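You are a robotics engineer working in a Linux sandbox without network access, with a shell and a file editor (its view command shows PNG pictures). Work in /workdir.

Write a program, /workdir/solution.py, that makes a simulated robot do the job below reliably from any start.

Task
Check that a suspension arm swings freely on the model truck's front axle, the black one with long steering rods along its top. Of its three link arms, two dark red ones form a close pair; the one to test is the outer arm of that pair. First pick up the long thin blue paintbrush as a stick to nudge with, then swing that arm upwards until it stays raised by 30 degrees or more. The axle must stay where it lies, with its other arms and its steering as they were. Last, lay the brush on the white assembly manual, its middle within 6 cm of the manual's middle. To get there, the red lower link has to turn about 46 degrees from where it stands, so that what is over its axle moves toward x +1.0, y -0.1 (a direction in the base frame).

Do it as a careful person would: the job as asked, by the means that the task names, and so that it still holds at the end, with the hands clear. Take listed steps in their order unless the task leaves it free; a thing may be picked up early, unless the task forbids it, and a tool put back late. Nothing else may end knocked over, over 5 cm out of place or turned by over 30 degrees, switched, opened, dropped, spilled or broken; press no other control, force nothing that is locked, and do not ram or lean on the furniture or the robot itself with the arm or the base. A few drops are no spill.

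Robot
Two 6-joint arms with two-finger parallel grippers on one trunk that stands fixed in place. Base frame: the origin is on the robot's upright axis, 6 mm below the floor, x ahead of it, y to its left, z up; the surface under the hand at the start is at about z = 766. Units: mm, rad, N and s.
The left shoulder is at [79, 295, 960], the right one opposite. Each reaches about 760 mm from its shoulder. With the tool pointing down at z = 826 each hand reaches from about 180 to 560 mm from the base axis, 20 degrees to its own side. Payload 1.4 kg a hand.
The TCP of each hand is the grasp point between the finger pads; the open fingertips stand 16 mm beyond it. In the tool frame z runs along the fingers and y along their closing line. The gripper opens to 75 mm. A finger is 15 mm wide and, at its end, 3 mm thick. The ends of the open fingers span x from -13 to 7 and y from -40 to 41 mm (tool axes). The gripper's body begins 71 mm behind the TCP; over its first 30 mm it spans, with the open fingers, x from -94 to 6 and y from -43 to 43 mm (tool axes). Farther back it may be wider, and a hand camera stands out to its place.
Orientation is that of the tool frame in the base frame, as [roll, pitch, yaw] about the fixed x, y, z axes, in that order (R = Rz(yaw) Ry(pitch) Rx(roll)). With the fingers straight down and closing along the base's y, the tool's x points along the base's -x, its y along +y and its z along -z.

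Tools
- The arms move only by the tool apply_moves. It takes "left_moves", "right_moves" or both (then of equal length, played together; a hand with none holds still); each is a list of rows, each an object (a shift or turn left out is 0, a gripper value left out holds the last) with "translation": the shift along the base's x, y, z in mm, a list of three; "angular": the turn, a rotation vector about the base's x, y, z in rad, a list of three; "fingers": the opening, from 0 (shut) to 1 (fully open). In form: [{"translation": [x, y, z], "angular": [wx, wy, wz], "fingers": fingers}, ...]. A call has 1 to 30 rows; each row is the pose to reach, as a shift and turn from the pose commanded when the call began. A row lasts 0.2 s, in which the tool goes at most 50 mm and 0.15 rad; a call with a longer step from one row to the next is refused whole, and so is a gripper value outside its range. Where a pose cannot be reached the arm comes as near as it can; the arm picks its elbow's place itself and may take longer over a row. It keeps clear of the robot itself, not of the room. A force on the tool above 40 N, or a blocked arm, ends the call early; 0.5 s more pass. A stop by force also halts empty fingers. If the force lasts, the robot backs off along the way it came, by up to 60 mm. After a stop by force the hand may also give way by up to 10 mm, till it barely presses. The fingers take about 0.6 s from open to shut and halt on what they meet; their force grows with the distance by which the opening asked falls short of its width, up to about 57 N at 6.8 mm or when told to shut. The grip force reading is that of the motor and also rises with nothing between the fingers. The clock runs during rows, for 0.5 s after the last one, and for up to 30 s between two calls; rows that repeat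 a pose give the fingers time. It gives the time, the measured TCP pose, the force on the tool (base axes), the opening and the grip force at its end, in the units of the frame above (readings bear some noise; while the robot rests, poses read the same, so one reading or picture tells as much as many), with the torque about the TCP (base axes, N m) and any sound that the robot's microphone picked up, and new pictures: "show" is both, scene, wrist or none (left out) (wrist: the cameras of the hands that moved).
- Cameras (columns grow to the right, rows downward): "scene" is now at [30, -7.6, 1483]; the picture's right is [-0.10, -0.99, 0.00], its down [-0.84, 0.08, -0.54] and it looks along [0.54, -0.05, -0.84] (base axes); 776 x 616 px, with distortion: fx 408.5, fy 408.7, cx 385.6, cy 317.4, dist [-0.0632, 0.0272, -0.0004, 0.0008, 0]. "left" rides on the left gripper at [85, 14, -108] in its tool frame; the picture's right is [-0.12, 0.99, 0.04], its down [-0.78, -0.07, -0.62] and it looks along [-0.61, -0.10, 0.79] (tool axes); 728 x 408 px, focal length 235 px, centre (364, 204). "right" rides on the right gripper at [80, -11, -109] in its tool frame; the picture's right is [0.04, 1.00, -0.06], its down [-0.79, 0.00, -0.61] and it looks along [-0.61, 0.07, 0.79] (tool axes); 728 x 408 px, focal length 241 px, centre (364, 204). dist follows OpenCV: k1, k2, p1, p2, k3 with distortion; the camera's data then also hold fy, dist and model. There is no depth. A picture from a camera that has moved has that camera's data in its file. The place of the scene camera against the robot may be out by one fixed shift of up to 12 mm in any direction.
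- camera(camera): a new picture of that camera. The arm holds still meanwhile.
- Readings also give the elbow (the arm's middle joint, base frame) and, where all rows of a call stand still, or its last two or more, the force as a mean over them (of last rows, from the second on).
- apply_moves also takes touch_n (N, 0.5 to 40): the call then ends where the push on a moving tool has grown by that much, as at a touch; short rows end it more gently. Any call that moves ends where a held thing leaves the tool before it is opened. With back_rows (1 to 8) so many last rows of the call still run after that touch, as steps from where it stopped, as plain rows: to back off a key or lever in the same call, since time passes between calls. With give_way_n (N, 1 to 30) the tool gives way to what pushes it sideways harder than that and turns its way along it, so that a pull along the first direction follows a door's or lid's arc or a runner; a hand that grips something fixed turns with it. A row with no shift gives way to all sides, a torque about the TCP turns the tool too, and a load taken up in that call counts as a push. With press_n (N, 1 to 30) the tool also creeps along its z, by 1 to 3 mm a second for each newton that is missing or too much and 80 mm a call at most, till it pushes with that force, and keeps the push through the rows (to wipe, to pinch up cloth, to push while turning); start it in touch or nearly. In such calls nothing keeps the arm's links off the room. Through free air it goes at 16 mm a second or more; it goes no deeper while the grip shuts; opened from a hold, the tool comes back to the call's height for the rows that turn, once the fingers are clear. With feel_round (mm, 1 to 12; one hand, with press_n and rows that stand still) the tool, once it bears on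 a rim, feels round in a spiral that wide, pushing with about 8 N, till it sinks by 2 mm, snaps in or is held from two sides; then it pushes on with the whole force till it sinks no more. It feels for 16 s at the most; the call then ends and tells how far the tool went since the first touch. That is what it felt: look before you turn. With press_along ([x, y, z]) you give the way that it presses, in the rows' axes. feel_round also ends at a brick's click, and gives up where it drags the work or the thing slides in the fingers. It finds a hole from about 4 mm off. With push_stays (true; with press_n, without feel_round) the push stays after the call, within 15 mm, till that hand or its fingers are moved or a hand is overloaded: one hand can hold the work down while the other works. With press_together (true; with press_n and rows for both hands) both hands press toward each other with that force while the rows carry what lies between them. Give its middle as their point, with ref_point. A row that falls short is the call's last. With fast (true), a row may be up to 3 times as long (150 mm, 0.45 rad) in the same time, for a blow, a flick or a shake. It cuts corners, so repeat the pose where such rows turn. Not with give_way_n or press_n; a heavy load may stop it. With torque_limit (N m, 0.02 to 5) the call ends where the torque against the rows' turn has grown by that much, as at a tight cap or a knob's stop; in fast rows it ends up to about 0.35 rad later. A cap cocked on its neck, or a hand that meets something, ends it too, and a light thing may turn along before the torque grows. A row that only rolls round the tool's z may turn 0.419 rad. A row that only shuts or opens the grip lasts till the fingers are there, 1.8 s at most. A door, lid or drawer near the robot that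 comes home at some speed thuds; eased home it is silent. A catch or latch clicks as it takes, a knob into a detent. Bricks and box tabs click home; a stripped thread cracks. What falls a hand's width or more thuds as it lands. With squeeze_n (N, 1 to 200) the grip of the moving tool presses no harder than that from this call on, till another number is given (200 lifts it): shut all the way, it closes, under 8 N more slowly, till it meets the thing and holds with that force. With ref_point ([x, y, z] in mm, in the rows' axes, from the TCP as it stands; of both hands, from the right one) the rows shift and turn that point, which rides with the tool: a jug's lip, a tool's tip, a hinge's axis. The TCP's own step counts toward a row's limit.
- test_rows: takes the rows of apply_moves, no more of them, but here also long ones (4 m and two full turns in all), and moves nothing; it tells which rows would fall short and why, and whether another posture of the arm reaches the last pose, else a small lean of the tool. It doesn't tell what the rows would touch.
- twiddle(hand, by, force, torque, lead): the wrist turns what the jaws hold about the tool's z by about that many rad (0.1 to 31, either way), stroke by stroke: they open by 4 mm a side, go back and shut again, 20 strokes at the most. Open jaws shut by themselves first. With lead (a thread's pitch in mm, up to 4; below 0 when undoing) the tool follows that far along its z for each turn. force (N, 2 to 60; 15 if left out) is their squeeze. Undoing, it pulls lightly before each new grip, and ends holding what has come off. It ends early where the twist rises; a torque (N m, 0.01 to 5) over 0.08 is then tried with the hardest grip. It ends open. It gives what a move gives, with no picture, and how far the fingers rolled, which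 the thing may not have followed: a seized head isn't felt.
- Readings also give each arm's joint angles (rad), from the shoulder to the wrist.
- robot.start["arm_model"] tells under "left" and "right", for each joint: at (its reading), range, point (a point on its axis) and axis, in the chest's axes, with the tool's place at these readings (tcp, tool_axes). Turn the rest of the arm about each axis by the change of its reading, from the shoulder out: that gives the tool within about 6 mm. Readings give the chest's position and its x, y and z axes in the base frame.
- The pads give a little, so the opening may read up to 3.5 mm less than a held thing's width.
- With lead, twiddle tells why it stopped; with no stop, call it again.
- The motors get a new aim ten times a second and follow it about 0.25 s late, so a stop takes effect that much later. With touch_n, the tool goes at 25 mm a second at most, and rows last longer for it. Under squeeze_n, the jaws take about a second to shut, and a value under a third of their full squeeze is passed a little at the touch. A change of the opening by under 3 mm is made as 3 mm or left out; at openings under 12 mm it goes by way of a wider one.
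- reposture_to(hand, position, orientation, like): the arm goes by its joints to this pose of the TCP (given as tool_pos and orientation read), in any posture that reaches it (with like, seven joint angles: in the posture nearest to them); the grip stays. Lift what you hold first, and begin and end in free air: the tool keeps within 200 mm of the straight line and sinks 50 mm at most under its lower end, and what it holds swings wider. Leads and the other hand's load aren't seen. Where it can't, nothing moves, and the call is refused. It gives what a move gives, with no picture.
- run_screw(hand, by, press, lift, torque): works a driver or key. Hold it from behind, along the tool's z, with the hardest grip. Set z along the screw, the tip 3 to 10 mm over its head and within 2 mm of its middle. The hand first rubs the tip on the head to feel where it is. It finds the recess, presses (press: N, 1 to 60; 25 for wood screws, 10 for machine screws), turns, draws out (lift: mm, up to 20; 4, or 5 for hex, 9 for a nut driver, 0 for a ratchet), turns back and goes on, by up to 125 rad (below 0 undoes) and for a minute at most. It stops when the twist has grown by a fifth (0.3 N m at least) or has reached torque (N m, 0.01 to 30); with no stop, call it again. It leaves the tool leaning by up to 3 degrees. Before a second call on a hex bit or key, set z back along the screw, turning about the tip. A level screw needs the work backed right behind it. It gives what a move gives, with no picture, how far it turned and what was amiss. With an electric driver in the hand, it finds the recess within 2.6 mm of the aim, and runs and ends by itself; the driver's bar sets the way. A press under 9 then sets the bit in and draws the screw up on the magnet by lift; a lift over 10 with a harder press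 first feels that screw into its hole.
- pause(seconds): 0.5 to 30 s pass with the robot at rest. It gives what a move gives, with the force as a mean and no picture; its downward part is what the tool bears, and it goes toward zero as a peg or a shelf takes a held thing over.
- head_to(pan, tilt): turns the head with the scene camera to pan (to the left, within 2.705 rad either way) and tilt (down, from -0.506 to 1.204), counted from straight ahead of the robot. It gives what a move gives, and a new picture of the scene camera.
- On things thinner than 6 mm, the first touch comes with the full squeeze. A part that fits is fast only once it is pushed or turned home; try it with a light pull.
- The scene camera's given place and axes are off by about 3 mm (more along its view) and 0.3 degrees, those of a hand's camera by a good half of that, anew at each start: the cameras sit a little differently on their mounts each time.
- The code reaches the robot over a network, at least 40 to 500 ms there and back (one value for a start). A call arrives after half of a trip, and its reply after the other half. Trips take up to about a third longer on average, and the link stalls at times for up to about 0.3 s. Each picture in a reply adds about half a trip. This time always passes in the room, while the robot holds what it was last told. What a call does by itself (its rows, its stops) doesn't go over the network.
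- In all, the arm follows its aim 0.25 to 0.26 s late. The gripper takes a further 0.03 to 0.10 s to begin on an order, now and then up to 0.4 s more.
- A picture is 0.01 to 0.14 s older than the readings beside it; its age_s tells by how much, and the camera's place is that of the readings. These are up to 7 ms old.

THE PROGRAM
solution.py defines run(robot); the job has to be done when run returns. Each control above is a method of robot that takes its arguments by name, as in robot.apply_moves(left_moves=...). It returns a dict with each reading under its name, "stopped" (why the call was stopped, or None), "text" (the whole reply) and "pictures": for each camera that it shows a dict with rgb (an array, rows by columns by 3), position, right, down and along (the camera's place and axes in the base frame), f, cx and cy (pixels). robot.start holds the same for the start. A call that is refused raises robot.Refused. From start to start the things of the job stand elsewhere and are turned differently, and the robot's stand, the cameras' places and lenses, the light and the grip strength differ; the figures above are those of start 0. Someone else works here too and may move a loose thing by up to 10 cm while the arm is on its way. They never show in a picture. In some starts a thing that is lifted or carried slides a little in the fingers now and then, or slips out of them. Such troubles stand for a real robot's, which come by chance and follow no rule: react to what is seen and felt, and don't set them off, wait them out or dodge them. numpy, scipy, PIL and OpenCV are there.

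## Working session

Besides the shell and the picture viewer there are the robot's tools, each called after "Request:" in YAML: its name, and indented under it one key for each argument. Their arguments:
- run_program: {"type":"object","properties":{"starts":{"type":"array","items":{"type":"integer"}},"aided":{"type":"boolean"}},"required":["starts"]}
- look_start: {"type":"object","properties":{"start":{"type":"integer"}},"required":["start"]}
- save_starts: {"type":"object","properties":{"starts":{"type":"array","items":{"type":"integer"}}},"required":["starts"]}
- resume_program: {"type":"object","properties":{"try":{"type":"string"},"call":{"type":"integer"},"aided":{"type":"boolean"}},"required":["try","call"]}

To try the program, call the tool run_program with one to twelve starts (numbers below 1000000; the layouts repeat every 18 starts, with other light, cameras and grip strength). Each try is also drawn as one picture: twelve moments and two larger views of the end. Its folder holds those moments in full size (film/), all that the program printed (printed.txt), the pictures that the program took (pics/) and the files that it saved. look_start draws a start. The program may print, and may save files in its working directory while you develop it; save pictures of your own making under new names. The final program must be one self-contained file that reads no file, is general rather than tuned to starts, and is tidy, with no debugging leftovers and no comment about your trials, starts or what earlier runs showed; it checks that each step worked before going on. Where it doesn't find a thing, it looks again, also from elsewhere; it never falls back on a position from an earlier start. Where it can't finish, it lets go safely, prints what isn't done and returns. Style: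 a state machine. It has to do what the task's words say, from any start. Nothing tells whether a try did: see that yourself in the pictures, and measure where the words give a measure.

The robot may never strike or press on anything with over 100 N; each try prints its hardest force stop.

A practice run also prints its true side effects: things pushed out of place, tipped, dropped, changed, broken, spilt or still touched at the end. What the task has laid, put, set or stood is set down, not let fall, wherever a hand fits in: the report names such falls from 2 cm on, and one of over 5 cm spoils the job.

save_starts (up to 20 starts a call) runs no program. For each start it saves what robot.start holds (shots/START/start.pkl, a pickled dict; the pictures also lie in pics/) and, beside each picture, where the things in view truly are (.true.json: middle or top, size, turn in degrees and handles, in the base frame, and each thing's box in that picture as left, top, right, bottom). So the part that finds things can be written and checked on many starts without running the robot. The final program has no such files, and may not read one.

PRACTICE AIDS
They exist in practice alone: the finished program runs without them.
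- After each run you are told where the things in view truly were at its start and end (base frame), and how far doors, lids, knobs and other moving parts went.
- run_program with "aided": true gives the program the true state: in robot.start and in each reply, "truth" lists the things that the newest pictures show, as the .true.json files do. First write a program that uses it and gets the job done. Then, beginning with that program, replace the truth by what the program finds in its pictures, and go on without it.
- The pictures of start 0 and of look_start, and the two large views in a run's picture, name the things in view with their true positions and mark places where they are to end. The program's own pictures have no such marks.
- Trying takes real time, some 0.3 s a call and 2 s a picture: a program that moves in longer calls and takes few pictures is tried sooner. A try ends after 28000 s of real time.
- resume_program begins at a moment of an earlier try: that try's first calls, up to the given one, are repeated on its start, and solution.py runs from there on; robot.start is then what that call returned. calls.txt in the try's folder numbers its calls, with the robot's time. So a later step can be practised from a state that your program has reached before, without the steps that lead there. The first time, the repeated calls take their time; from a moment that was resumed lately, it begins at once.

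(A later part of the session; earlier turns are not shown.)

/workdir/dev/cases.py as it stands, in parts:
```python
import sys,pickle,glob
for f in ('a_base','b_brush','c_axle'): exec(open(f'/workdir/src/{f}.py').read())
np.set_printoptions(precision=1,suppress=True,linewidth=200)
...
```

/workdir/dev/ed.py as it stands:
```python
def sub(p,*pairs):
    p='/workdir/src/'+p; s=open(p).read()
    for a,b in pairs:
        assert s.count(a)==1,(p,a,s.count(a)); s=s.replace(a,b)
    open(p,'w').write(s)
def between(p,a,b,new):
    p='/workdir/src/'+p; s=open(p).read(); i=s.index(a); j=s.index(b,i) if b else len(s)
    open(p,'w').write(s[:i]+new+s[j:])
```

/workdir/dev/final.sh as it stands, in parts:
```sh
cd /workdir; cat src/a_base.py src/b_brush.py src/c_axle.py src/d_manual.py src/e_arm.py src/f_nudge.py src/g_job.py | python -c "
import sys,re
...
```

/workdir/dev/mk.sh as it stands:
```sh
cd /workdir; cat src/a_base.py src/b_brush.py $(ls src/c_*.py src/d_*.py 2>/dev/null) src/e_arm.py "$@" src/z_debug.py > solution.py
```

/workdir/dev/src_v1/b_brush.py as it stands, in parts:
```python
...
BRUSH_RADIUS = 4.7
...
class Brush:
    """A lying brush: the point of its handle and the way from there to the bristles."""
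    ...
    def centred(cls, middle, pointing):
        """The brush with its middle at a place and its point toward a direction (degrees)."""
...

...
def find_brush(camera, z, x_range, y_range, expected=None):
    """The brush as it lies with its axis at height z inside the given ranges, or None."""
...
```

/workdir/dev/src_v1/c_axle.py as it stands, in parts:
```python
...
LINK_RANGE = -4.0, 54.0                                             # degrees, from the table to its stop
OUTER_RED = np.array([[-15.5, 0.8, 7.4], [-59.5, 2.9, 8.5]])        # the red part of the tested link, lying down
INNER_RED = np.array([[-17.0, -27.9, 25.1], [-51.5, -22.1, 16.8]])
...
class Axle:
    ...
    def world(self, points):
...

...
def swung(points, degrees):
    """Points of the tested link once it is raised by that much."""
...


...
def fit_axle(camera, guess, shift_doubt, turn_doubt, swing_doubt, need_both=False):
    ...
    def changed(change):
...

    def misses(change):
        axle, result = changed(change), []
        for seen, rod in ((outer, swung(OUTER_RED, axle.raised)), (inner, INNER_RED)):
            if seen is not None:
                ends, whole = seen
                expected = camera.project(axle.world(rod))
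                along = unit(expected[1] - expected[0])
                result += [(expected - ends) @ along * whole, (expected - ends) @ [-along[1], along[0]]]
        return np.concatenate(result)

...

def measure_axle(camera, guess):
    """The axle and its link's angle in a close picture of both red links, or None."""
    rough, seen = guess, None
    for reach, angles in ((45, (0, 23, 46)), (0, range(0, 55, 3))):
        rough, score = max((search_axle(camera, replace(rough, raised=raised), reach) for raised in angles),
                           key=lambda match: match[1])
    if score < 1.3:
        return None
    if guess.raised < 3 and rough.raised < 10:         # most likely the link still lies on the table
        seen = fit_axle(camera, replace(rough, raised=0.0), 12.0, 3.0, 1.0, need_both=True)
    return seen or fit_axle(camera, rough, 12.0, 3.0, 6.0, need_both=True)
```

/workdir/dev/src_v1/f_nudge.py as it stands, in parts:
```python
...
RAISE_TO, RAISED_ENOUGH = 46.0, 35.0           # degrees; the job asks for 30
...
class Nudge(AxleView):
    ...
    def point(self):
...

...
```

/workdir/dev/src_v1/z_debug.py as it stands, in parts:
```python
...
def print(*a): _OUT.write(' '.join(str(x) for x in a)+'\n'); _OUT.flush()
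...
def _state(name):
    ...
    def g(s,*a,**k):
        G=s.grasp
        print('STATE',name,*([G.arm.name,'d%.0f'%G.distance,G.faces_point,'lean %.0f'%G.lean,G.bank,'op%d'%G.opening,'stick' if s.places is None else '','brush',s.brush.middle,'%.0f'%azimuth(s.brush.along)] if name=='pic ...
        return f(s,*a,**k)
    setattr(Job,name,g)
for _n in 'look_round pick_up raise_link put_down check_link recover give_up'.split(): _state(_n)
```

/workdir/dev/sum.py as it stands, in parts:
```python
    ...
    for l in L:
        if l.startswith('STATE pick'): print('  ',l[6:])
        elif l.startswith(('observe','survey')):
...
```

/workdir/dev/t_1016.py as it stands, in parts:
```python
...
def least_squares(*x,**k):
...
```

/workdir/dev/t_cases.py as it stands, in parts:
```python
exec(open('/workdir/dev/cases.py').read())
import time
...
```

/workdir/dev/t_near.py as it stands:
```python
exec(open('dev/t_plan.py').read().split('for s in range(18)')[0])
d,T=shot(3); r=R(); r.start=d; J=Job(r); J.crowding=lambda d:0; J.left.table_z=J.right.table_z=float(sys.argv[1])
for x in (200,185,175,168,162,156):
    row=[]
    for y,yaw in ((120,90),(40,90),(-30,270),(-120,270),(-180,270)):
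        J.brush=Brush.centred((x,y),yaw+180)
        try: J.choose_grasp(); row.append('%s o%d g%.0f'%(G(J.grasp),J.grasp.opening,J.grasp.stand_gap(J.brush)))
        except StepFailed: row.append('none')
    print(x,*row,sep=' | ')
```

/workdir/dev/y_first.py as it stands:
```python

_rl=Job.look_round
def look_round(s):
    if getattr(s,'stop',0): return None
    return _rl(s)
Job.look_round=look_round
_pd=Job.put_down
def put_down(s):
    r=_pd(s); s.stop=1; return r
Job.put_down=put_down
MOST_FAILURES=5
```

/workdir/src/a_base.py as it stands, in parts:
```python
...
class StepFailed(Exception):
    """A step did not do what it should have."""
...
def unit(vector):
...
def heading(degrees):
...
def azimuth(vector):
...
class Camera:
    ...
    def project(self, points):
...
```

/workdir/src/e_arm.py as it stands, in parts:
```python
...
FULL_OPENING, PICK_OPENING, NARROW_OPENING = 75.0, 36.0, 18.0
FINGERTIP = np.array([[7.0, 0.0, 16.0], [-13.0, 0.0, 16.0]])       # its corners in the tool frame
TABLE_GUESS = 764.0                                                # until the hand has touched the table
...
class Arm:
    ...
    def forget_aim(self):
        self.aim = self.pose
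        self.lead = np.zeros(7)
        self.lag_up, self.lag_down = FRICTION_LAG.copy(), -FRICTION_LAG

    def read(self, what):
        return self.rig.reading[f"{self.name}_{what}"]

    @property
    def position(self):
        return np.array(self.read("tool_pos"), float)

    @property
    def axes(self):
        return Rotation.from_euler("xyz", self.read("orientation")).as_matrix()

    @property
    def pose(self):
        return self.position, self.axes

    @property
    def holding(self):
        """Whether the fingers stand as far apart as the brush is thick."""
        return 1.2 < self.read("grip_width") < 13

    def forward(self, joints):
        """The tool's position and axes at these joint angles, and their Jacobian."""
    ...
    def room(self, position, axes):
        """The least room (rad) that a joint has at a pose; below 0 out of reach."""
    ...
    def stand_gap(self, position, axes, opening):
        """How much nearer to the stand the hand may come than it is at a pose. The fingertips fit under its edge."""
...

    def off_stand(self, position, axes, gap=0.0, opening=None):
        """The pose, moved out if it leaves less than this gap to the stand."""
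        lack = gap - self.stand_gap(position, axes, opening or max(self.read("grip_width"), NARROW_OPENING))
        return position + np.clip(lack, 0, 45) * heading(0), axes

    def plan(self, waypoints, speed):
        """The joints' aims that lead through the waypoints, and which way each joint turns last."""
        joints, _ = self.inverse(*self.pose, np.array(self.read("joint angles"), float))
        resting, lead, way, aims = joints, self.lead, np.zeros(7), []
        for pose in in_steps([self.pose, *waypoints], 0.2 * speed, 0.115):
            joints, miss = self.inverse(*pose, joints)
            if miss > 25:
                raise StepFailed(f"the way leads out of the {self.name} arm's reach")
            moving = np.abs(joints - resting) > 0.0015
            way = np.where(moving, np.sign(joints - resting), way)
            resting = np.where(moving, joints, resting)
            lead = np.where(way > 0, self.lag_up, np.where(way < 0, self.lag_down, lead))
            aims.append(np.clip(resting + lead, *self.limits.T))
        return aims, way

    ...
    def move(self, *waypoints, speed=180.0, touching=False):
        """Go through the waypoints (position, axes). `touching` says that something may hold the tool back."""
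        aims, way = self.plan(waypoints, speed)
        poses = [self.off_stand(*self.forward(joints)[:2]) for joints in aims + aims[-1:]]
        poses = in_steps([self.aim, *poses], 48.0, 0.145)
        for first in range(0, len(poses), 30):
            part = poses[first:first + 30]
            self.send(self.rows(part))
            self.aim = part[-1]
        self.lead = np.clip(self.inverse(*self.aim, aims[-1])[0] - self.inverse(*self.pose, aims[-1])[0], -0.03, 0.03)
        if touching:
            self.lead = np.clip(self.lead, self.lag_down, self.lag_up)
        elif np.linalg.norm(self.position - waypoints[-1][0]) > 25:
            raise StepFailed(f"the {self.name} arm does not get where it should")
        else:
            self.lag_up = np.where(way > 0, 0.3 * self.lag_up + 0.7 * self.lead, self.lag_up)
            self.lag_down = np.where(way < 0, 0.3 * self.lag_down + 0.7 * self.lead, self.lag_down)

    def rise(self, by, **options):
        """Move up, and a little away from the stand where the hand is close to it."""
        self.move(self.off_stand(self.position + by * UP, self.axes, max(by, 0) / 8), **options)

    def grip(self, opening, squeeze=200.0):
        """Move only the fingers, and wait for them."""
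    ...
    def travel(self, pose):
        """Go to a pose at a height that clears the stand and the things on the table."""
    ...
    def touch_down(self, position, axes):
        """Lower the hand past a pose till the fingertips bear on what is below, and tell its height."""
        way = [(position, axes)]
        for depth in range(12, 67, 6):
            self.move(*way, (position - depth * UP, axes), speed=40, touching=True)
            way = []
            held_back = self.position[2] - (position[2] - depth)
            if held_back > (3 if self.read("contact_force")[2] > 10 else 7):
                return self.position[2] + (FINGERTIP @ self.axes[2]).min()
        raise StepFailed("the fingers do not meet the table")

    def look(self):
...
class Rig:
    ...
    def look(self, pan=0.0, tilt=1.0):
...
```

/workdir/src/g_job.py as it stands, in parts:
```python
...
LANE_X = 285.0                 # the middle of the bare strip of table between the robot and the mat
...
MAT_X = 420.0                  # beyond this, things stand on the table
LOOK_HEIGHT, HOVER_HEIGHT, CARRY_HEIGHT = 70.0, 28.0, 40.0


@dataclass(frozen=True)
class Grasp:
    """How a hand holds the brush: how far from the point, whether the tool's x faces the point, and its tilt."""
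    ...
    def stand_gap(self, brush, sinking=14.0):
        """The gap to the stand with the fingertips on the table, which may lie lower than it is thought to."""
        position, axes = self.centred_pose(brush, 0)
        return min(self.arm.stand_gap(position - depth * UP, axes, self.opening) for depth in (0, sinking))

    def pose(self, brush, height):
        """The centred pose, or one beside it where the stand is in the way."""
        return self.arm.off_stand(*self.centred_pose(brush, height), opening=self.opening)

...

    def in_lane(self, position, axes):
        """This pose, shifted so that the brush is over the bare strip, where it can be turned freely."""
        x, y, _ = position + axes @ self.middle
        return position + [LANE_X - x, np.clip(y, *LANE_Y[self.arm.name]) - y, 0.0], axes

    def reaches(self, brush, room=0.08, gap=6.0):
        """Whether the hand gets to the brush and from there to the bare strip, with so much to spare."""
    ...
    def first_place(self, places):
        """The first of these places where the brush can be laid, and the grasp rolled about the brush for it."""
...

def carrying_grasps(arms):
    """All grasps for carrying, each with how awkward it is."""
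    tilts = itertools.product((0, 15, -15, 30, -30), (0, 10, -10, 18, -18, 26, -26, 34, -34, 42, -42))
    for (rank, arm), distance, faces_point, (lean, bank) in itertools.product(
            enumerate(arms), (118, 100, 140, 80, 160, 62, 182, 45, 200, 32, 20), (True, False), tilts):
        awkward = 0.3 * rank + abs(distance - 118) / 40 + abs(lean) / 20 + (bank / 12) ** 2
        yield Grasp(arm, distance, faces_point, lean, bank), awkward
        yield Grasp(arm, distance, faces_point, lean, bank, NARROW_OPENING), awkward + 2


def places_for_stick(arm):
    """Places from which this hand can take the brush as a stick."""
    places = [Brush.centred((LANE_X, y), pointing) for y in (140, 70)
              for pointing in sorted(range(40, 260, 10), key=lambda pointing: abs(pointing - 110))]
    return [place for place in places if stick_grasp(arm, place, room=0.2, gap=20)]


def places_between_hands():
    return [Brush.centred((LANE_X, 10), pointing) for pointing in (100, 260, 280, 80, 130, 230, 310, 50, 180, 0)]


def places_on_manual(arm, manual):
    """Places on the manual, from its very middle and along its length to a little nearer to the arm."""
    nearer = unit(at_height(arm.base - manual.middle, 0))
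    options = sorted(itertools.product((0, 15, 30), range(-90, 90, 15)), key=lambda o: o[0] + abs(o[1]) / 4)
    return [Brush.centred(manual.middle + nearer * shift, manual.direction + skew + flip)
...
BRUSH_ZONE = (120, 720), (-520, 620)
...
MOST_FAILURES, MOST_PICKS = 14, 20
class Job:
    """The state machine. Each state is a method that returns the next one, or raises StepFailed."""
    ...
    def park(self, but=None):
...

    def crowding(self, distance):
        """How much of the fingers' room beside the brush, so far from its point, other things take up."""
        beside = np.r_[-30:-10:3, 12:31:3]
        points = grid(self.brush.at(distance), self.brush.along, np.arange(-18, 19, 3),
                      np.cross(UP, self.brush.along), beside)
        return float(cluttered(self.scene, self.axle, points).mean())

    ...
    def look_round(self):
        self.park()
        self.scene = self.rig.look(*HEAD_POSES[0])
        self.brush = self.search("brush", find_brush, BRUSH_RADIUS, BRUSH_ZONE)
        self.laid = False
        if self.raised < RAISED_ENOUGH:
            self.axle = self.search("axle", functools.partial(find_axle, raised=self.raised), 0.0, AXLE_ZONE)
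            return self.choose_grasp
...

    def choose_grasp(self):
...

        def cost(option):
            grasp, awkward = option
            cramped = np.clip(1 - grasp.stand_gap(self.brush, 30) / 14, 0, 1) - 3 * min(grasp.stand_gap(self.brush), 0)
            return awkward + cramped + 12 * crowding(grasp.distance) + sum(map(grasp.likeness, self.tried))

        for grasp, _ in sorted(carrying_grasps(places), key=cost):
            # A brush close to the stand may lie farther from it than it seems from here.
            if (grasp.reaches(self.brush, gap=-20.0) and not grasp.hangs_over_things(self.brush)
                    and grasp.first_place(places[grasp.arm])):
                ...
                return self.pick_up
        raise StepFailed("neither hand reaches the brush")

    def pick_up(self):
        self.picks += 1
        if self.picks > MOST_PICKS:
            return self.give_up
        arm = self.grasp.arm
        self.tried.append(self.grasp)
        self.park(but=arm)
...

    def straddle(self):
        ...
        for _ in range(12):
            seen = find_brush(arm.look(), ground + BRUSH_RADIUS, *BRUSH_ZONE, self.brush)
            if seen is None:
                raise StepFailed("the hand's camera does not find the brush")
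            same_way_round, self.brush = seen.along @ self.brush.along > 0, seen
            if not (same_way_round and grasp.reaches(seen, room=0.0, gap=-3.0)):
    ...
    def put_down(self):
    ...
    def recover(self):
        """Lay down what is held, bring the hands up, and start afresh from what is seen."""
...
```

```bash
cd /workdir && python - <<'E'
import sys; sys.path.insert(0,'dev')
from ed import *
sub('e_arm.py',
("""    def off_stand(self, position, axes, gap=0.0, opening=None):
        \"\"\"The pose, moved out if it leaves less than this gap to the stand.\"\"\"
        lack = gap - self.stand_gap(position, axes, opening or max(self.read("grip_width"), NARROW_OPENING))
        return position + np.clip(lack, 0, 45) * heading(0), axes
""","""    def off_stand(self, position, axes, opening, gap=0.0):
        \"\"\"The pose, moved out if it leaves less than this gap to the stand.\"\"\"
        return position + np.clip(gap - self.stand_gap(position, axes, opening), 0, 60) * heading(0), axes
"""),
("""    @property
    def holding(self):""","""    @property
    def opening(self):
        return self.read("grip_width")

    @property
    def holding(self):"""),
("""1.2 < self.read("grip_width") < 13""","1.2 < self.opening < 13"),
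("self.off_stand(*self.forward(joints)[:2])","self.off_stand(*self.forward(joints)[:2], self.opening)"),
("self.axes, max(by, 0) / 8)","self.axes, self.opening, max(by, 0) / 8)"),
("np.clip(resting + lead, *self.limits.T)","np.clip(resting + lead, *0.985 * self.limits.T)"),
("""                return self.position[2] + (FINGERTIP @ self.axes[2]).min()
""","""                return self.position[2] + (FINGERTIP @ self.axes[2]).min() - abs(self.axes[2, 1]) * self.opening / 2
"""))
sub('g_job.py',
("opening=self.opening)","self.opening)"),
("""    def in_lane(self""","""    def in_lane(self"""))
between('g_job.py',"def carrying_grasps","def places_for_stick",'''def carrying_grasps(arms):
    """All grasps for carrying, each with how awkward it is."""
    for (rank, arm), distance, faces_point, lean, bank in itertools.product(
            enumerate(arms), (118, 100, 140, 80, 160, 62, 182, 45), (True, False), (0, 15, -15, 30, -30), (0, 10, -10)):
        awkward = 0.3 * rank + abs(distance - 118) / 40 + abs(lean) / 20 + abs(bank) / 14
        yield Grasp(arm, distance, faces_point, lean, bank), awkward


def raking_grasp(arms, brush):
    """How shut fingers best get behind a brush that lies close to the stand, or None."""
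    behind = brush.moved_out(-RAKE_BEHIND)
    grasps = [Grasp(*choice, opening=0.0) for choice in itertools.product(
        arms, (118, 80, 150, 45, 180), (True, False), (0, 15, -15), (18, -18, 28, -28, 38, -38, 48, -48))]

    def cost(grasp):
        return abs(grasp.distance - 118) / 40 + abs(grasp.lean) / 20 + abs(grasp.bank) / 4 - min(grasp.stand_gap(behind), 0)

    for grasp in sorted(grasps, key=cost):
        poses = grasp.pose(brush, LOOK_HEIGHT), grasp.pose(behind, -12), grasp.pose(brush.moved_out(RAKE_STROKE), 20)
        if grasp.stand_gap(brush) > -12 and all(grasp.arm.room(*pose) > 0.08 for pose in poses):
            return grasp
    return None


''')
sub('b_brush.py',("""    @property
    def middle(self):""","""    def moved_out(self, by):
        \"\"\"The same brush, so much farther from the robot.\"\"\"
        return Brush(self.point + by * heading(0), self.along)

    @property
    def middle(self):"""))
sub('g_job.py',("""LOOK_HEIGHT, HOVER_HEIGHT, CARRY_HEIGHT = 70.0, 28.0, 40.0
""","""LOOK_HEIGHT, HOVER_HEIGHT, CARRY_HEIGHT = 70.0, 28.0, 40.0
RAKE_BEHIND, RAKE_STROKE = 15.0, 65.0          # where fingertips that draw the brush out come down, and how far they go
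"""),
("""            cramped = np.clip(1 - grasp.stand_gap(self.brush, 30) / 14, 0, 1) - 3 * min(grasp.stand_gap(self.brush), 0)
""","""            cramped = np.clip(1 - grasp.stand_gap(self.brush, 30) / 14, 0, 1)
"""),
("""            # A brush close to the stand may lie farther from it than it seems from here.
            if (grasp.reaches(self.brush, gap=-20.0)""","""            if (grasp.reaches(self.brush, gap=0.0)"""),
("""        raise StepFailed("neither hand reaches the brush")

    def pick_up(self):
        self.picks += 1
        if self.picks > MOST_PICKS:
            return self.give_up
""","""        self.grasp = raking_grasp(places, self.brush) if self.brush.middle[0] < LANE_X - RAKE_STROKE else None
        if self.grasp is None:
            raise StepFailed("neither hand reaches the brush")
        return self.rake_out

    def rake_out(self):
        \"\"\"Draw the brush away from the stand with the shut fingertips, so that there is room to grasp it.\"\"\"
        grasp, arm = self.grasp, self.grasp.arm
        self.park(but=arm)
        arm.grip(0)
        arm.travel(grasp.pose(self.brush, LOOK_HEIGHT))
        arm.table_z = arm.touch_down(*grasp.pose(self.look_closely(arm.table_z).moved_out(35), 0))
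        self.brush = self.look_closely(arm.table_z)
        stroke = (35, 20), (-RAKE_BEHIND, 18), (-RAKE_BEHIND, -3), (RAKE_STROKE, 0), (RAKE_STROKE - 10, 20)
        arm.move(*[grasp.pose(self.brush.moved_out(out), height) for out, height in stroke], speed=30, touching=True)
        return self.look_round

    def pick_up(self):
"""),
("""        if self.raised < RAISED_ENOUGH:
            self.grasp, self.places = stick_grasp""","""        self.picks += 1
        if self.picks > MOST_PICKS:
            return self.give_up
        if self.raised < RAISED_ENOUGH:
            self.grasp, self.places = stick_grasp"""),
("""            seen = find_brush(arm.look(), ground + BRUSH_RADIUS, *BRUSH_ZONE, self.brush)
            if seen is None:
                raise StepFailed("the hand's camera does not find the brush")
""","""            seen = self.look_closely(ground)
"""),
("""    def crowding(self, distance):""","""    def look_closely(self, ground):
        \"\"\"The brush as the working hand sees it, if it lies at this height.\"\"\"
        seen = find_brush(self.grasp.arm.look(), ground + BRUSH_RADIUS, *BRUSH_ZONE, self.brush)
        if seen is None:
            raise StepFailed("the hand's camera does not find the brush")
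        return seen

    def crowding(self, distance):"""))
sub('z_debug.py',("if name=='pick_up' else","if name in('pick_up','rake_out') else"),("look_round pick_up","look_round rake_out pick_up"))
E
sed -i "s/l.startswith('STATE pick')/l.startswith(('STATE pick','STATE rake'))/" dev/sum.py
sed -i 's/try: J.choose_grasp();/try: J.picks=0; t=time.time(); J.choose_grasp();/; s/print(x,\*row/print(x,*row,round(time.time()-t,1)/; s/for x in (200,/for x in (215,200,/' dev/t_near.py; python dev/t_near.py 762
bash dev/mk.sh src/f_nudge.py src/g_job.py dev/y_first.py
```

```text
215 | l d118 0 l0 b-10 o36 g16 | l d118 0 l0 b-10 o36 g16 | l d118 1 l0 b-10 o36 g16 | l d118 1 l0 b-10 o36 g16 | r d118 1 l0 b-10 o36 g16 | 0.2
200 | l d118 0 l0 b-10 o36 g1 | l d118 0 l0 b-10 o36 g1 | l d118 1 l0 b-10 o36 g1 | l d118 1 l0 b-10 o36 g1 | r d118 0 l0 b10 o36 g1 | 0.2
185 | l d118 0 l-15 b-28 o0 g15 | l d118 0 l-15 b-28 o0 g15 | l d118 1 l-15 b-28 o0 g15 | l d118 1 l-15 b-28 o0 g15 | r d118 0 l-15 b28 o0 g15 | 0.3
175 | l d118 0 l0 b-38 o0 g14 | l d118 0 l0 b-38 o0 g14 | r d118 0 l0 b38 o0 g14 | r d118 0 l0 b38 o0 g14 | r d118 1 l0 b-38 o0 g14 | 0.3
168 | l d118 1 l0 b48 o0 g13 | l d150 0 l0 b-48 o0 g13 | r d150 0 l0 b48 o0 g13 | r d118 1 l0 b-48 o0 g13 | r d118 1 l0 b-48 o0 g13 | 0.3
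162 | l d118 1 l0 b48 o0 g7 | l d118 0 l0 b-48 o0 g7 | r d150 0 l0 b48 o0 g7 | r d118 1 l0 b-48 o0 g7 | r d118 1 l0 b-48 o0 g7 | 0.3
156 | l d118 1 l0 b48 o0 g1 | l d118 0 l0 b-48 o0 g1 | r d118 0 l0 b48 o0 g1 | r d118 1 l0 b-48 o0 g1 | r d118 1 l0 b-48 o0 g1 | 0.3
```

Request:
resume_program:
  try: "024_start1011"
  call: 9
  aided: true

```text
start 1011: the program ran to its end; ended at 101 s after 35 calls; force stops 0; side effects: none; picture: runs/031_start1011/film.png
truly, at the start (base frame, mm): grease brush middle [226.0, 38.0, 767.0], turned 84.0 degrees; red lower link middle [461.0, 348.0, 770.0], turned to -0.8 degrees (shut 0.0, open 53.0); assembly manual middle [537.0, -153.0, 765.0], turned -172.0 degrees; red upper link middle [465.0, 323.0, 779.0], turned to -0.6 degrees (shut 0.0, open 55.0); front lower link middle [467.0, 287.0, 777.0], turned to -0.6 degrees (shut 0.0, open 45.0); drag link middle [533.0, 287.0, 811.0], turned to 0.4 degrees (shut 0.0, open -70.0); tie rod middle [537.0, 306.0, 806.0], turned to -0.0 degrees (shut 0.0, open 33.0); front axle middle [525.0, 307.0, 780.0], turned 91.0 degrees; right steering knuckle middle [529.0, 393.0, 783.0], turned to 0.0 degrees (shut 0.0, open 32.0); servo plug middle [451.0, 201.0, 766.0], turned -3.0 degrees; right front stub shaft middle [527.0, 409.0, 779.0], turned to 0.0 degrees (shut 0.0, open 360.0); link bracket middle [447.0, 56.0, 767.0], turned -49.0 degrees; left steering knuckle middle [531.0, 221.0, 783.0], turned to 0.0 degrees (shut 0.0, open 32.0); left front stub shaft middle [530.0, 205.0, 779.0], turned to 0.0 degrees (shut 0.0, open 360.0); servo lead middle [455.0, 144.0, 766.0]; loop strap length middle [514.0, 92.0, 818.0], turned to -0.0 degrees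 (shut 0.0, open 75.0)
truly, at the end (base frame, mm): grease brush middle [291.0, 147.0, 765.0], turned -107.0 degrees; assembly manual middle [537.0, -153.0, 765.0], turned -172.0 degrees; link bracket middle [447.0, 56.0, 767.0], turned -49.0 degrees; steering wheel middle [488.0, -615.0, 909.0], turned to -0.0 degrees (shut 0.0, open 35.0); radio switch middle [522.0, -571.0, 948.0], turned to -24.0 degrees (shut -24.0, open 24.0); battery tray middle [517.0, 112.0, 785.0], turned -110.0 degrees; hook strap length middle [553.0, 81.0, 808.0], turned to -0.0 degrees (shut 0.0, open 75.0); bind button middle [492.0, -462.0, 780.0], slid to -0.0 (shut 0.0, open 2.0); hook strap length middle [560.0, 80.0, 825.0], turned to -0.0 degrees (shut 0.0, open 75.0); receiver box middle [488.0, -433.0, 788.0], turned -105.0 degrees; hook strap middle [567.0, 79.0, 840.0], turned to -0.0 degrees (shut 0.0, open 75.0); radio transmitter middle [533.0, -591.0, 869.0], turned -94.0 degrees; left steering knuckle middle [531.0, 221.0, 783.0], turned to 0.0 degrees (shut 0.0, open 32.0); throttle trigger middle [531.0, -616.0, 864.0], turned to -0.0 degrees (shut 0.0, open 22.0); drag link middle [533.0, 287.0, 811.0], turned to 0.4 degrees (shut 0.0, open -70.0); front axle middle [525.0, 307.0, 780.0], turned 91.0 degrees
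truly, parts that move: red lower link turns from 0 (shut) to 53 (open) degrees: -0.8 at the start, -0.8 to -0.8 on the way, -0.8 at the end; red upper link turns from 0 (shut) to 55 (open) degrees: -0.6 at the start, -0.6 to -0.6 on the way, -0.6 at the end; front lower link turns from 0 (shut) to 45 (open) degrees: -0.6 at the start, -0.6 to -0.6 on the way, -0.6 at the end; drag link turns from 0 (shut) to -70 (open) degrees: 0.4 at the start, 0.4 to 0.4 on the way, 0.4 at the end; tie rod turns from 0 (shut) to 33 (open) degrees: -0 at the start, -0 to -0 on the way, -0 at the end; right steering knuckle turns from 0 (shut) to 32 (open) degrees: 0 at the start, 0 to 0 on the way, 0 at the end; right front stub shaft turns from 0 (shut) to 360 (open) degrees: 0 at the start, 0 to 0 on the way, 0 at the end; left steering knuckle turns from 0 (shut) to 32 (open) degrees: 0 at the start, 0 to 0 on the way, 0 at the end
```

```bash
cd /workdir && cut -c1-420 runs/031_start1011/out.txt | sed 's/ z \[.*//' | grep -v " pic " | head -50
```

```text
STATE look_round
   #6 l t 37.3 at [290.2 123.  911. ] err [0.2 3.  1. ] [-0.6  0.5 -0.3] F [0.3, 1.1, 2.0] w 17.8 0.1 B [174.0, 77.0, 766.0] yaw 90.0
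   #8 l t 42.7 at [271.4 473.1 981.8] err [1.4 3.1 1.8] [ 0.2 -0.   0.1] F [-3.0, -2.7, -1.3] w 17.8 0.2 B [174.0, 77.0, 766.0] yaw 90.0
STATE rake_out left d118 False lean 0 -48 op0 stick brush [171.   86.5 768.7] 90
   #10 l t 50.8 at [184.1 104.  849.6] err [3.1 3.  4.9] [ 0.3 -0.4 -0.4] F [1.2, 0.0, 1.5] w 0.0 43.7 B [174.0, 77.0, 766.0] yaw 90.0
   #12 l t 54.4 at [209.7  97.7 777.3] err [-4.3  4.5 14.6] [1.1 1.7 1.2] F [-3.0, 0.4, 6.9] w 0.0 43.2 B [174.0, 77.0, 766.0] yaw 90.0
   #15 l t 62.7 at [235.   97.1 802.1] err [1.  1.5 4.7] [-0.7 -0.6 -0. ] F [2.8, -2.0, -1.6] w 0.0 43.5 B [208.0, 78.0, 766.0] yaw 88.0
STATE look_round
   #16 l t 68.5 at [274.8 474.3 986.8] err [4.8 4.3 6.8] [ 0.9 -1.5  0.3] F [1.9, 0.5, 0.7] w 0.0 43.0 B [208.0, 78.0, 766.0] yaw 88.0
STATE pick_up left d182 False lean 0 -10 op36  brush [198.   78.8 770. ] 88
   #19 l t 77.9 at [198.7 163.2 853.6] err [-3.4  6.   1.1] [0.2 0.3 0. ] F [1.0, 0.7, 1.5] w 36.0 0.0 B [208.0, 78.0, 766.0] yaw 88.0
   #21 l t 79.5 at [205.3 153.7 811.5] err [-1.9  0.7  1. ] [-0.2 -0.1 -0.4] F [0.7, 0.1, 1.0] w 36.0 0.1 B [208.0, 78.0, 766.0] yaw 88.0
   #23 l t 81.8 at [213.2 161.5 780.6] err [ 1.2  0.7 10.1] [-0.5 -0.2  1.1] F [-3.2, 1.4, 14.2] w 35.6 0.2 B [208.0, 78.0, 766.0] yaw 88.0
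   #25 l t 83.1 at [213.1 161.3 780.7] err [-0.1 -0.2  8.1] [0. 0. 0.] F [0.2, -1.3, 10.3] w 35.6 0.0 B [208.0, 78.0, 766.0] yaw 88.0
   #27 l t 86.3 at [219.5 162.9 823.1] err [-2.3  4.   4.7] [-0.1 -0.2 -0.4] F [0.4, -1.3, -1.5] w 5.6 56.8 B [215.0, 80.0, 811.0] yaw 88.0
STATE put_down
   #29 l t 94.0 at [255.2  71.3 814.9] err [-3.   5.1 -2.8] [ 1.2  0.5 -0.1] F [-1.6, 1.7, 0.2] w 5.6 56.7 B [282.0, 150.0, 804.0] yaw -109.0
   #30 l t 96.2 at [261.3  65.9 777.4] err [ 3.1 -0.3  7.7] [ 0.4 -0.4  0.2] F [-2.5, 0.1, 7.7] w 5.6 56.7 B [288.0, 145.0, 767.0] yaw -109.0
   #31 l t 97.4 at [259.2  68.3 785. ] err [-2.1  2.4  6.6] [0.4 0.2 0.1] F [-2.3, 2.3, -0.6] w 5.6 57.0 B [286.0, 148.0, 774.0] yaw -108.0
   #33 l t 100.7 at [257.9  71.3 851.1] err [-1.9  3.3  5. ] [0.3 0.4 0.2] F [0.3, -0.1, -1.9] w 23.4 0.0 B [291.0, 147.0, 765.0] yaw -107.0
STATE look_round
```

```bash
cd /workdir && ls runs/*/cases.pkl | cut -d/ -f2 | cut -c1-3 | sort | uniq -c; ls runs/*/log.pkl | cut -d/ -f2 | cut -c1-3 | sort | uniq -c | tr '\n' ' '; (timeout 500 python dev/replay.py 021 025 2>&1 | tail -15); sed "s#/workdir/src/#/workdir/dev/src_v1/#" dev/cases.py > /tmp/cases_old.py; sed "s#/workdir/dev/cases.py#/tmp/cases_old.py#" dev/t_cases.py > /tmp/tc_old.py
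```

```text
      4 011
      4 015
      4 016
      6 017
      6 019
      7 020
      1 002       1 003       1 006       1 007       3 008       3 009       1 010       4 011       4 012       1 013       4 014       4 015       4 016       7 017       3 018       6 019       7 020       5 021       5 022       2 025       1 026       1 027       1 028       1 029       1 030       1 031 /workdir/runs/021_start101 22
/workdir/runs/021_start88 22
/workdir/runs/021_start90 23
/workdir/runs/021_start91 24
/workdir/runs/021_start96 24
/workdir/runs/025_start1011 23
/workdir/runs/025_start1016 26
```

```bash
cd /workdir && python - <<'E'
import sys; sys.path.insert(0,'dev')
from ed import *
between('c_axle.py',"    def misses(change):","def measure_axle",'''    def misses(change, trusted):
        axle, result = changed(change), [change / doubts, 3.0 * (1 - np.ravel(trusted))]
        for seen, rod, trust in zip((outer, inner), (swung(OUTER_RED, axle.raised), INNER_RED), (trusted, 1)):
            if seen is not None:
                ends, whole = seen
                expected = camera.project(axle.world(rod))
                along, miss = unit(expected[1] - expected[0]), (expected - ends) / 0.5
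                result += [miss @ along * whole * trust, miss @ [-along[1], along[0]]]
        return np.concatenate(result)

    # In dim light the red's ends may be misread, so the fit may leave them out at a price.
    fit = min((least_squares(misses, np.zeros(7), args=(trusted,)) for trusted in itertools.product((1, 0), repeat=2)),
              key=lambda fit: fit.cost)
    seen = changed(fit.x)
    return seen if fit.cost < 25 and LINK_RANGE[0] - 3 < seen.raised < LINK_RANGE[1] + 5 else None


''')
E
python dev/t_1016.py | grep -v "^      \|scene\|^     \["; (timeout 550 python /tmp/tc_old.py 0 > /tmp/old.txt & timeout 550 python dev/t_cases.py 0 > /tmp/new.txt; wait); diff /tmp/old.txt /tmp/new.txt | cut -c1-200; wc -l /tmp/old.txt
```

```text
025 (array([537.6, 294.7, 759.2]), 'yaw -2.3 raised 0.1')
028 (array([537.1, 291.3, 758.1]), 'yaw -2.2 raised 0.1')
031 (array([535.9, 294.2, 758.5]), 'yaw -2.1 raised 0.1')
034 (array([534.5, 293.4, 757.1]), 'yaw -2.4 raised 0.1')
036 (array([534.3, 293.2, 757.2]), 'yaw -2.4 raised 0.1')
038 (array([533.6, 292.9, 757.3]), 'yaw -2.2 raised 0.1')
042 (array([534.5, 292. , 759.1]), 'yaw -2.6 raised 11.3')
044 (array([535.4, 290.5, 759.1]), 'yaw -2.7 raised 27.1')
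051 (array([538.2, 293.5, 760.8]), 'yaw -2.2 raised 27.9')
080 (array([536.3, 291. , 763.9]), 'yaw -0.9 raised 26.7')
084 (array([535.9, 292.9, 750.8]), 'yaw -0.2 raised 30.5')
112 (array([537.6, 298.9, 748.1]), 'yaw 0.0 raised 32.1')
0a1
> measure_axle 011_start16 68 true 48.2 guess 47.3 new (46.8, array([ 6.7, -1.8,  3.1])) old (47.4, array([8.1, 0.7, 0.4]))
24,25c25
< measure_axle 015_start2 210 true 0.9 guess 3.9 new (1.6, array([ -4.8, -20.2,  21.8])) old (-10.1, array([19.4, -7.2,  5.9]))
< measure_axle 015_start7 154 true 51.8 guess 48.4 new (48.5, array([ 26.2,  21.5, -25.1])) old (50.6, array([ 8.4,  1.1, -5.3]))
---
> measure_axle 015_start2 210 true 0.9 guess 3.9 new (3.2, array([ 7.9, -2.4,  4.7])) old (-10.1, array([19.4, -7.2,  5.9]))
32a33,34
> measure_axle 017_start77 51 true 45.1 guess 44.6 new (44.3, array([ 8.9, -1. , -8.2])) old (44.8, array([ 11.1,  -0.2, -11. ]))
> measure_axle 017_start77 82 true 45.1 guess 44.8 new (42.6, array([-18.2,  -0.4,  -8.4])) old (46.0, array([-18.9,   2.6, -14.2]))
34a37,38
> measure_axle 019_start76 101 true 47.4 guess 46.6 new (45.0, array([ 6.7, -8.7,  1.7])) old (47.7, array([ 6.9, -5.9, -3. ]))
> measure_axle 019_start77 102 true 45.1 guess 44.7 new (42.2, array([-21.1,   2.1,  -9.3])) old (45.8, array([-22. ,   4.9, -14.1]))
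36,38c40,50
< measure_axle 025_start1011 92 true 48.8 guess 45.7 new None old None
< measure_axle 025_start1011 94 true 48.8 guess 45.7 new None old None
< measure_axle 025_start1011 96 true 48.8 guess 45.7 new None old None
---
> measure_axle 019_start82 94 true 43.8 guess 43.9 new (41.9, array([-3.7, -1.3, -6.9])) old (44.2, array([ -3.8,   1. , -10.7]))
> measure_axle 020_start79 106 true 52.3 guess 51.0 new (51.8, array([10.4, -5.2,  9.5])) old (52.1, array([12.7, -4.3,  5.9]))
> measure_axle 020_start84 82 true 45.6 guess 45.1 new (43.3, array([ 1.3, -0.6,  5.5])) old (45.0, array([1.6, 1.7, 2.1]))
> measure_axle 020_start86 46 true 50.0 guess 48.7 new (48.7, array([1. , 4.7, 2. ])) old (49.9, array([ 2.8,  5.4, -0.7]))
> measure_axle 020_start86 75 true 50.0 guess 49.9 new (49.5, array([15.1,  3.5,  4. ])) old (49.2, array([17.4,  4.1,  2.4]))
> measure_axle 020_start87 71 true 45.4 guess 44.4 new (44.9, array([ 2.4,  0.3, -4.1])) old (45.3, array([ 4.4,  1. , -6.6]))
> measure_axle 020_start87 101 true 45.4 guess 45.3 new (43.9, array([-12.1, -14. ,  -4.8])) old (46.2, array([-12.5, -12.1,  -7.9]))
> measure_axle 020_start89 43 true 45.5 guess 45.1 new (44.8, array([2.4, 3.6, 2.4])) old (45.1, array([ 4.4,  4.3, -0.2]))
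> measure_axle 020_start89 72 true 45.5 guess 45.1 new (45.0, array([-11.1,   0.1,   2.7])) old (45.0, array([-9.3,  0.3,  1. ]))
> measure_axle 025_start1011 98 true 48.8 guess 45.7 new (47.4, array([ 5.8,  1.3, -0.5])) old (47.8, array([ 9.7,  4.7, -5.9]))
> measure_axle 025_start1011 127 true 48.8 guess 47.8 new (46.4, array([ 4.7, -0.9,  1.2])) old (48.5, array([ 4.6,  1.5, -2.5]))
40,41c52,53
< measure_axle 025_start1016 83 true 49.4 guess 45.4 new (45.9, array([ 9.9, -8.4, 16.8])) old (45.9, array([ 9.9, -8.4, 16.8]))
< measure_axle 227 0.90s each (np.float64(-0.6), np.float64(0.9))
---
> measure_axle 025_start1016 83 true 49.4 guess 45.4 new (47.3, array([10.9, -5.7, 12.6])) old (45.9, array([ 9.9, -8.4, 16.8]))
> measure_axle 227 0.89s each (np.float64(-0.7), np.float64(1.0))
42a55
> fit_axle 015_start14 54 true 0.2 guess 0.5 new (0.5, array([0.4, 3.7, 1.7])) old (0.5, array([-4.6,  5.7, -1.2]))
44c57
< fit_axle 025_start1016 42 true 45.7 guess 41.4 new (39.9, array([-2.7,  0.9,  5.3])) old (39.9, array([-2.7,  0.9,  5.3]))
---
> fit_axle 025_start1016 42 true 45.7 guess 41.4 new (42.7, array([-0.5, -0.3, -0.4])) old (39.9, array([-2.7,  0.9,  5.3]))
48c61
< fit_axle 517 0.02s each (np.float64(-0.3), np.float64(0.8))
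---
> fit_axle 517 0.03s each (np.float64(-0.3), np.float64(0.8))
49 /tmp/old.txt
```

```bash
cd /workdir && cat > dev/y_rake.py <<'E'

def _true_brush():
    B=TRUTH['grease brush']; b=Brush.centred(B['centre'],B['yaw']+180); b.point[2]=B['centre'][2]; return b
def run(robot):
    J=Job(robot); b=_true_brush(); rng=np.random.default_rng(int(b.middle[0]*7+abs(b.middle[1])))
    for x in (192,178,168,161):
        J.tried=[]; J.picks=0
        J.look_round()
        y=rng.uniform(-140,140); skew=rng.uniform(-9,9)
        want=[Brush.centred((222,y),p+skew) for p in rng.permutation([90,270])]
        for attempt in range(4):
            try:
                for g,_ in sorted(carrying_grasps((J.left,J.right)),key=lambda o:o[1]):
                    if g.reaches(J.brush) and g.first_place(want): break
                J.grasp,J.places=g,want
                if J.pick_up()==J.put_down: J.put_down(); break
            except StepFailed as e:
                print('setup',e); J.recover(); J.look_round()
        J.grasp.arm.look(); b=_true_brush()
        g=replace(raking_grasp((J.grasp.arm,),b.moved_out(x+19-b.middle[0])) or raking_grasp((J.left,J.right),b.moved_out(x+19-b.middle[0])),distance=122); a=g.arm
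        J.park(but=a); a.grip(0); a.travel(g.pose(b.moved_out(25),40)); a.table_z=a.touch_down(*g.pose(b.moved_out(25),0))
        try: a.move(g.pose(b.moved_out(25),-1),g.pose(b.moved_out(x+12-b.middle[0]),-1),g.pose(b,2),g.pose(b,30),speed=20,touching=True)
        except StepFailed as e: print('setup',e); J.recover()
        a.look(); J.left.table_z=J.right.table_z=TABLE_GUESS
        b=_true_brush(); print('CASE',x,b.middle,azimuth(b.along))
        state,fails=J.look_round,0
        while state not in (J.put_down,J.raise_link,J.give_up) and fails<3 and J.picks<8:
            try:
                name=state.__name__; state=state()
                if name=='rake_out': J.grasp.arm.look(); b=_true_brush(); print('raked to',b.middle,azimuth(b.along))
            except StepFailed as e: print('FAIL',name,e); fails+=1; state=J.recover
        if state not in (J.put_down,J.raise_link): print('LOST'); J.park(); return
        print('GOT IT'); J.places=places_between_hands(); J.put_down()
E
bash dev/mk.sh src/f_nudge.py src/g_job.py dev/y_rake.py
```

```text
(no output)
```

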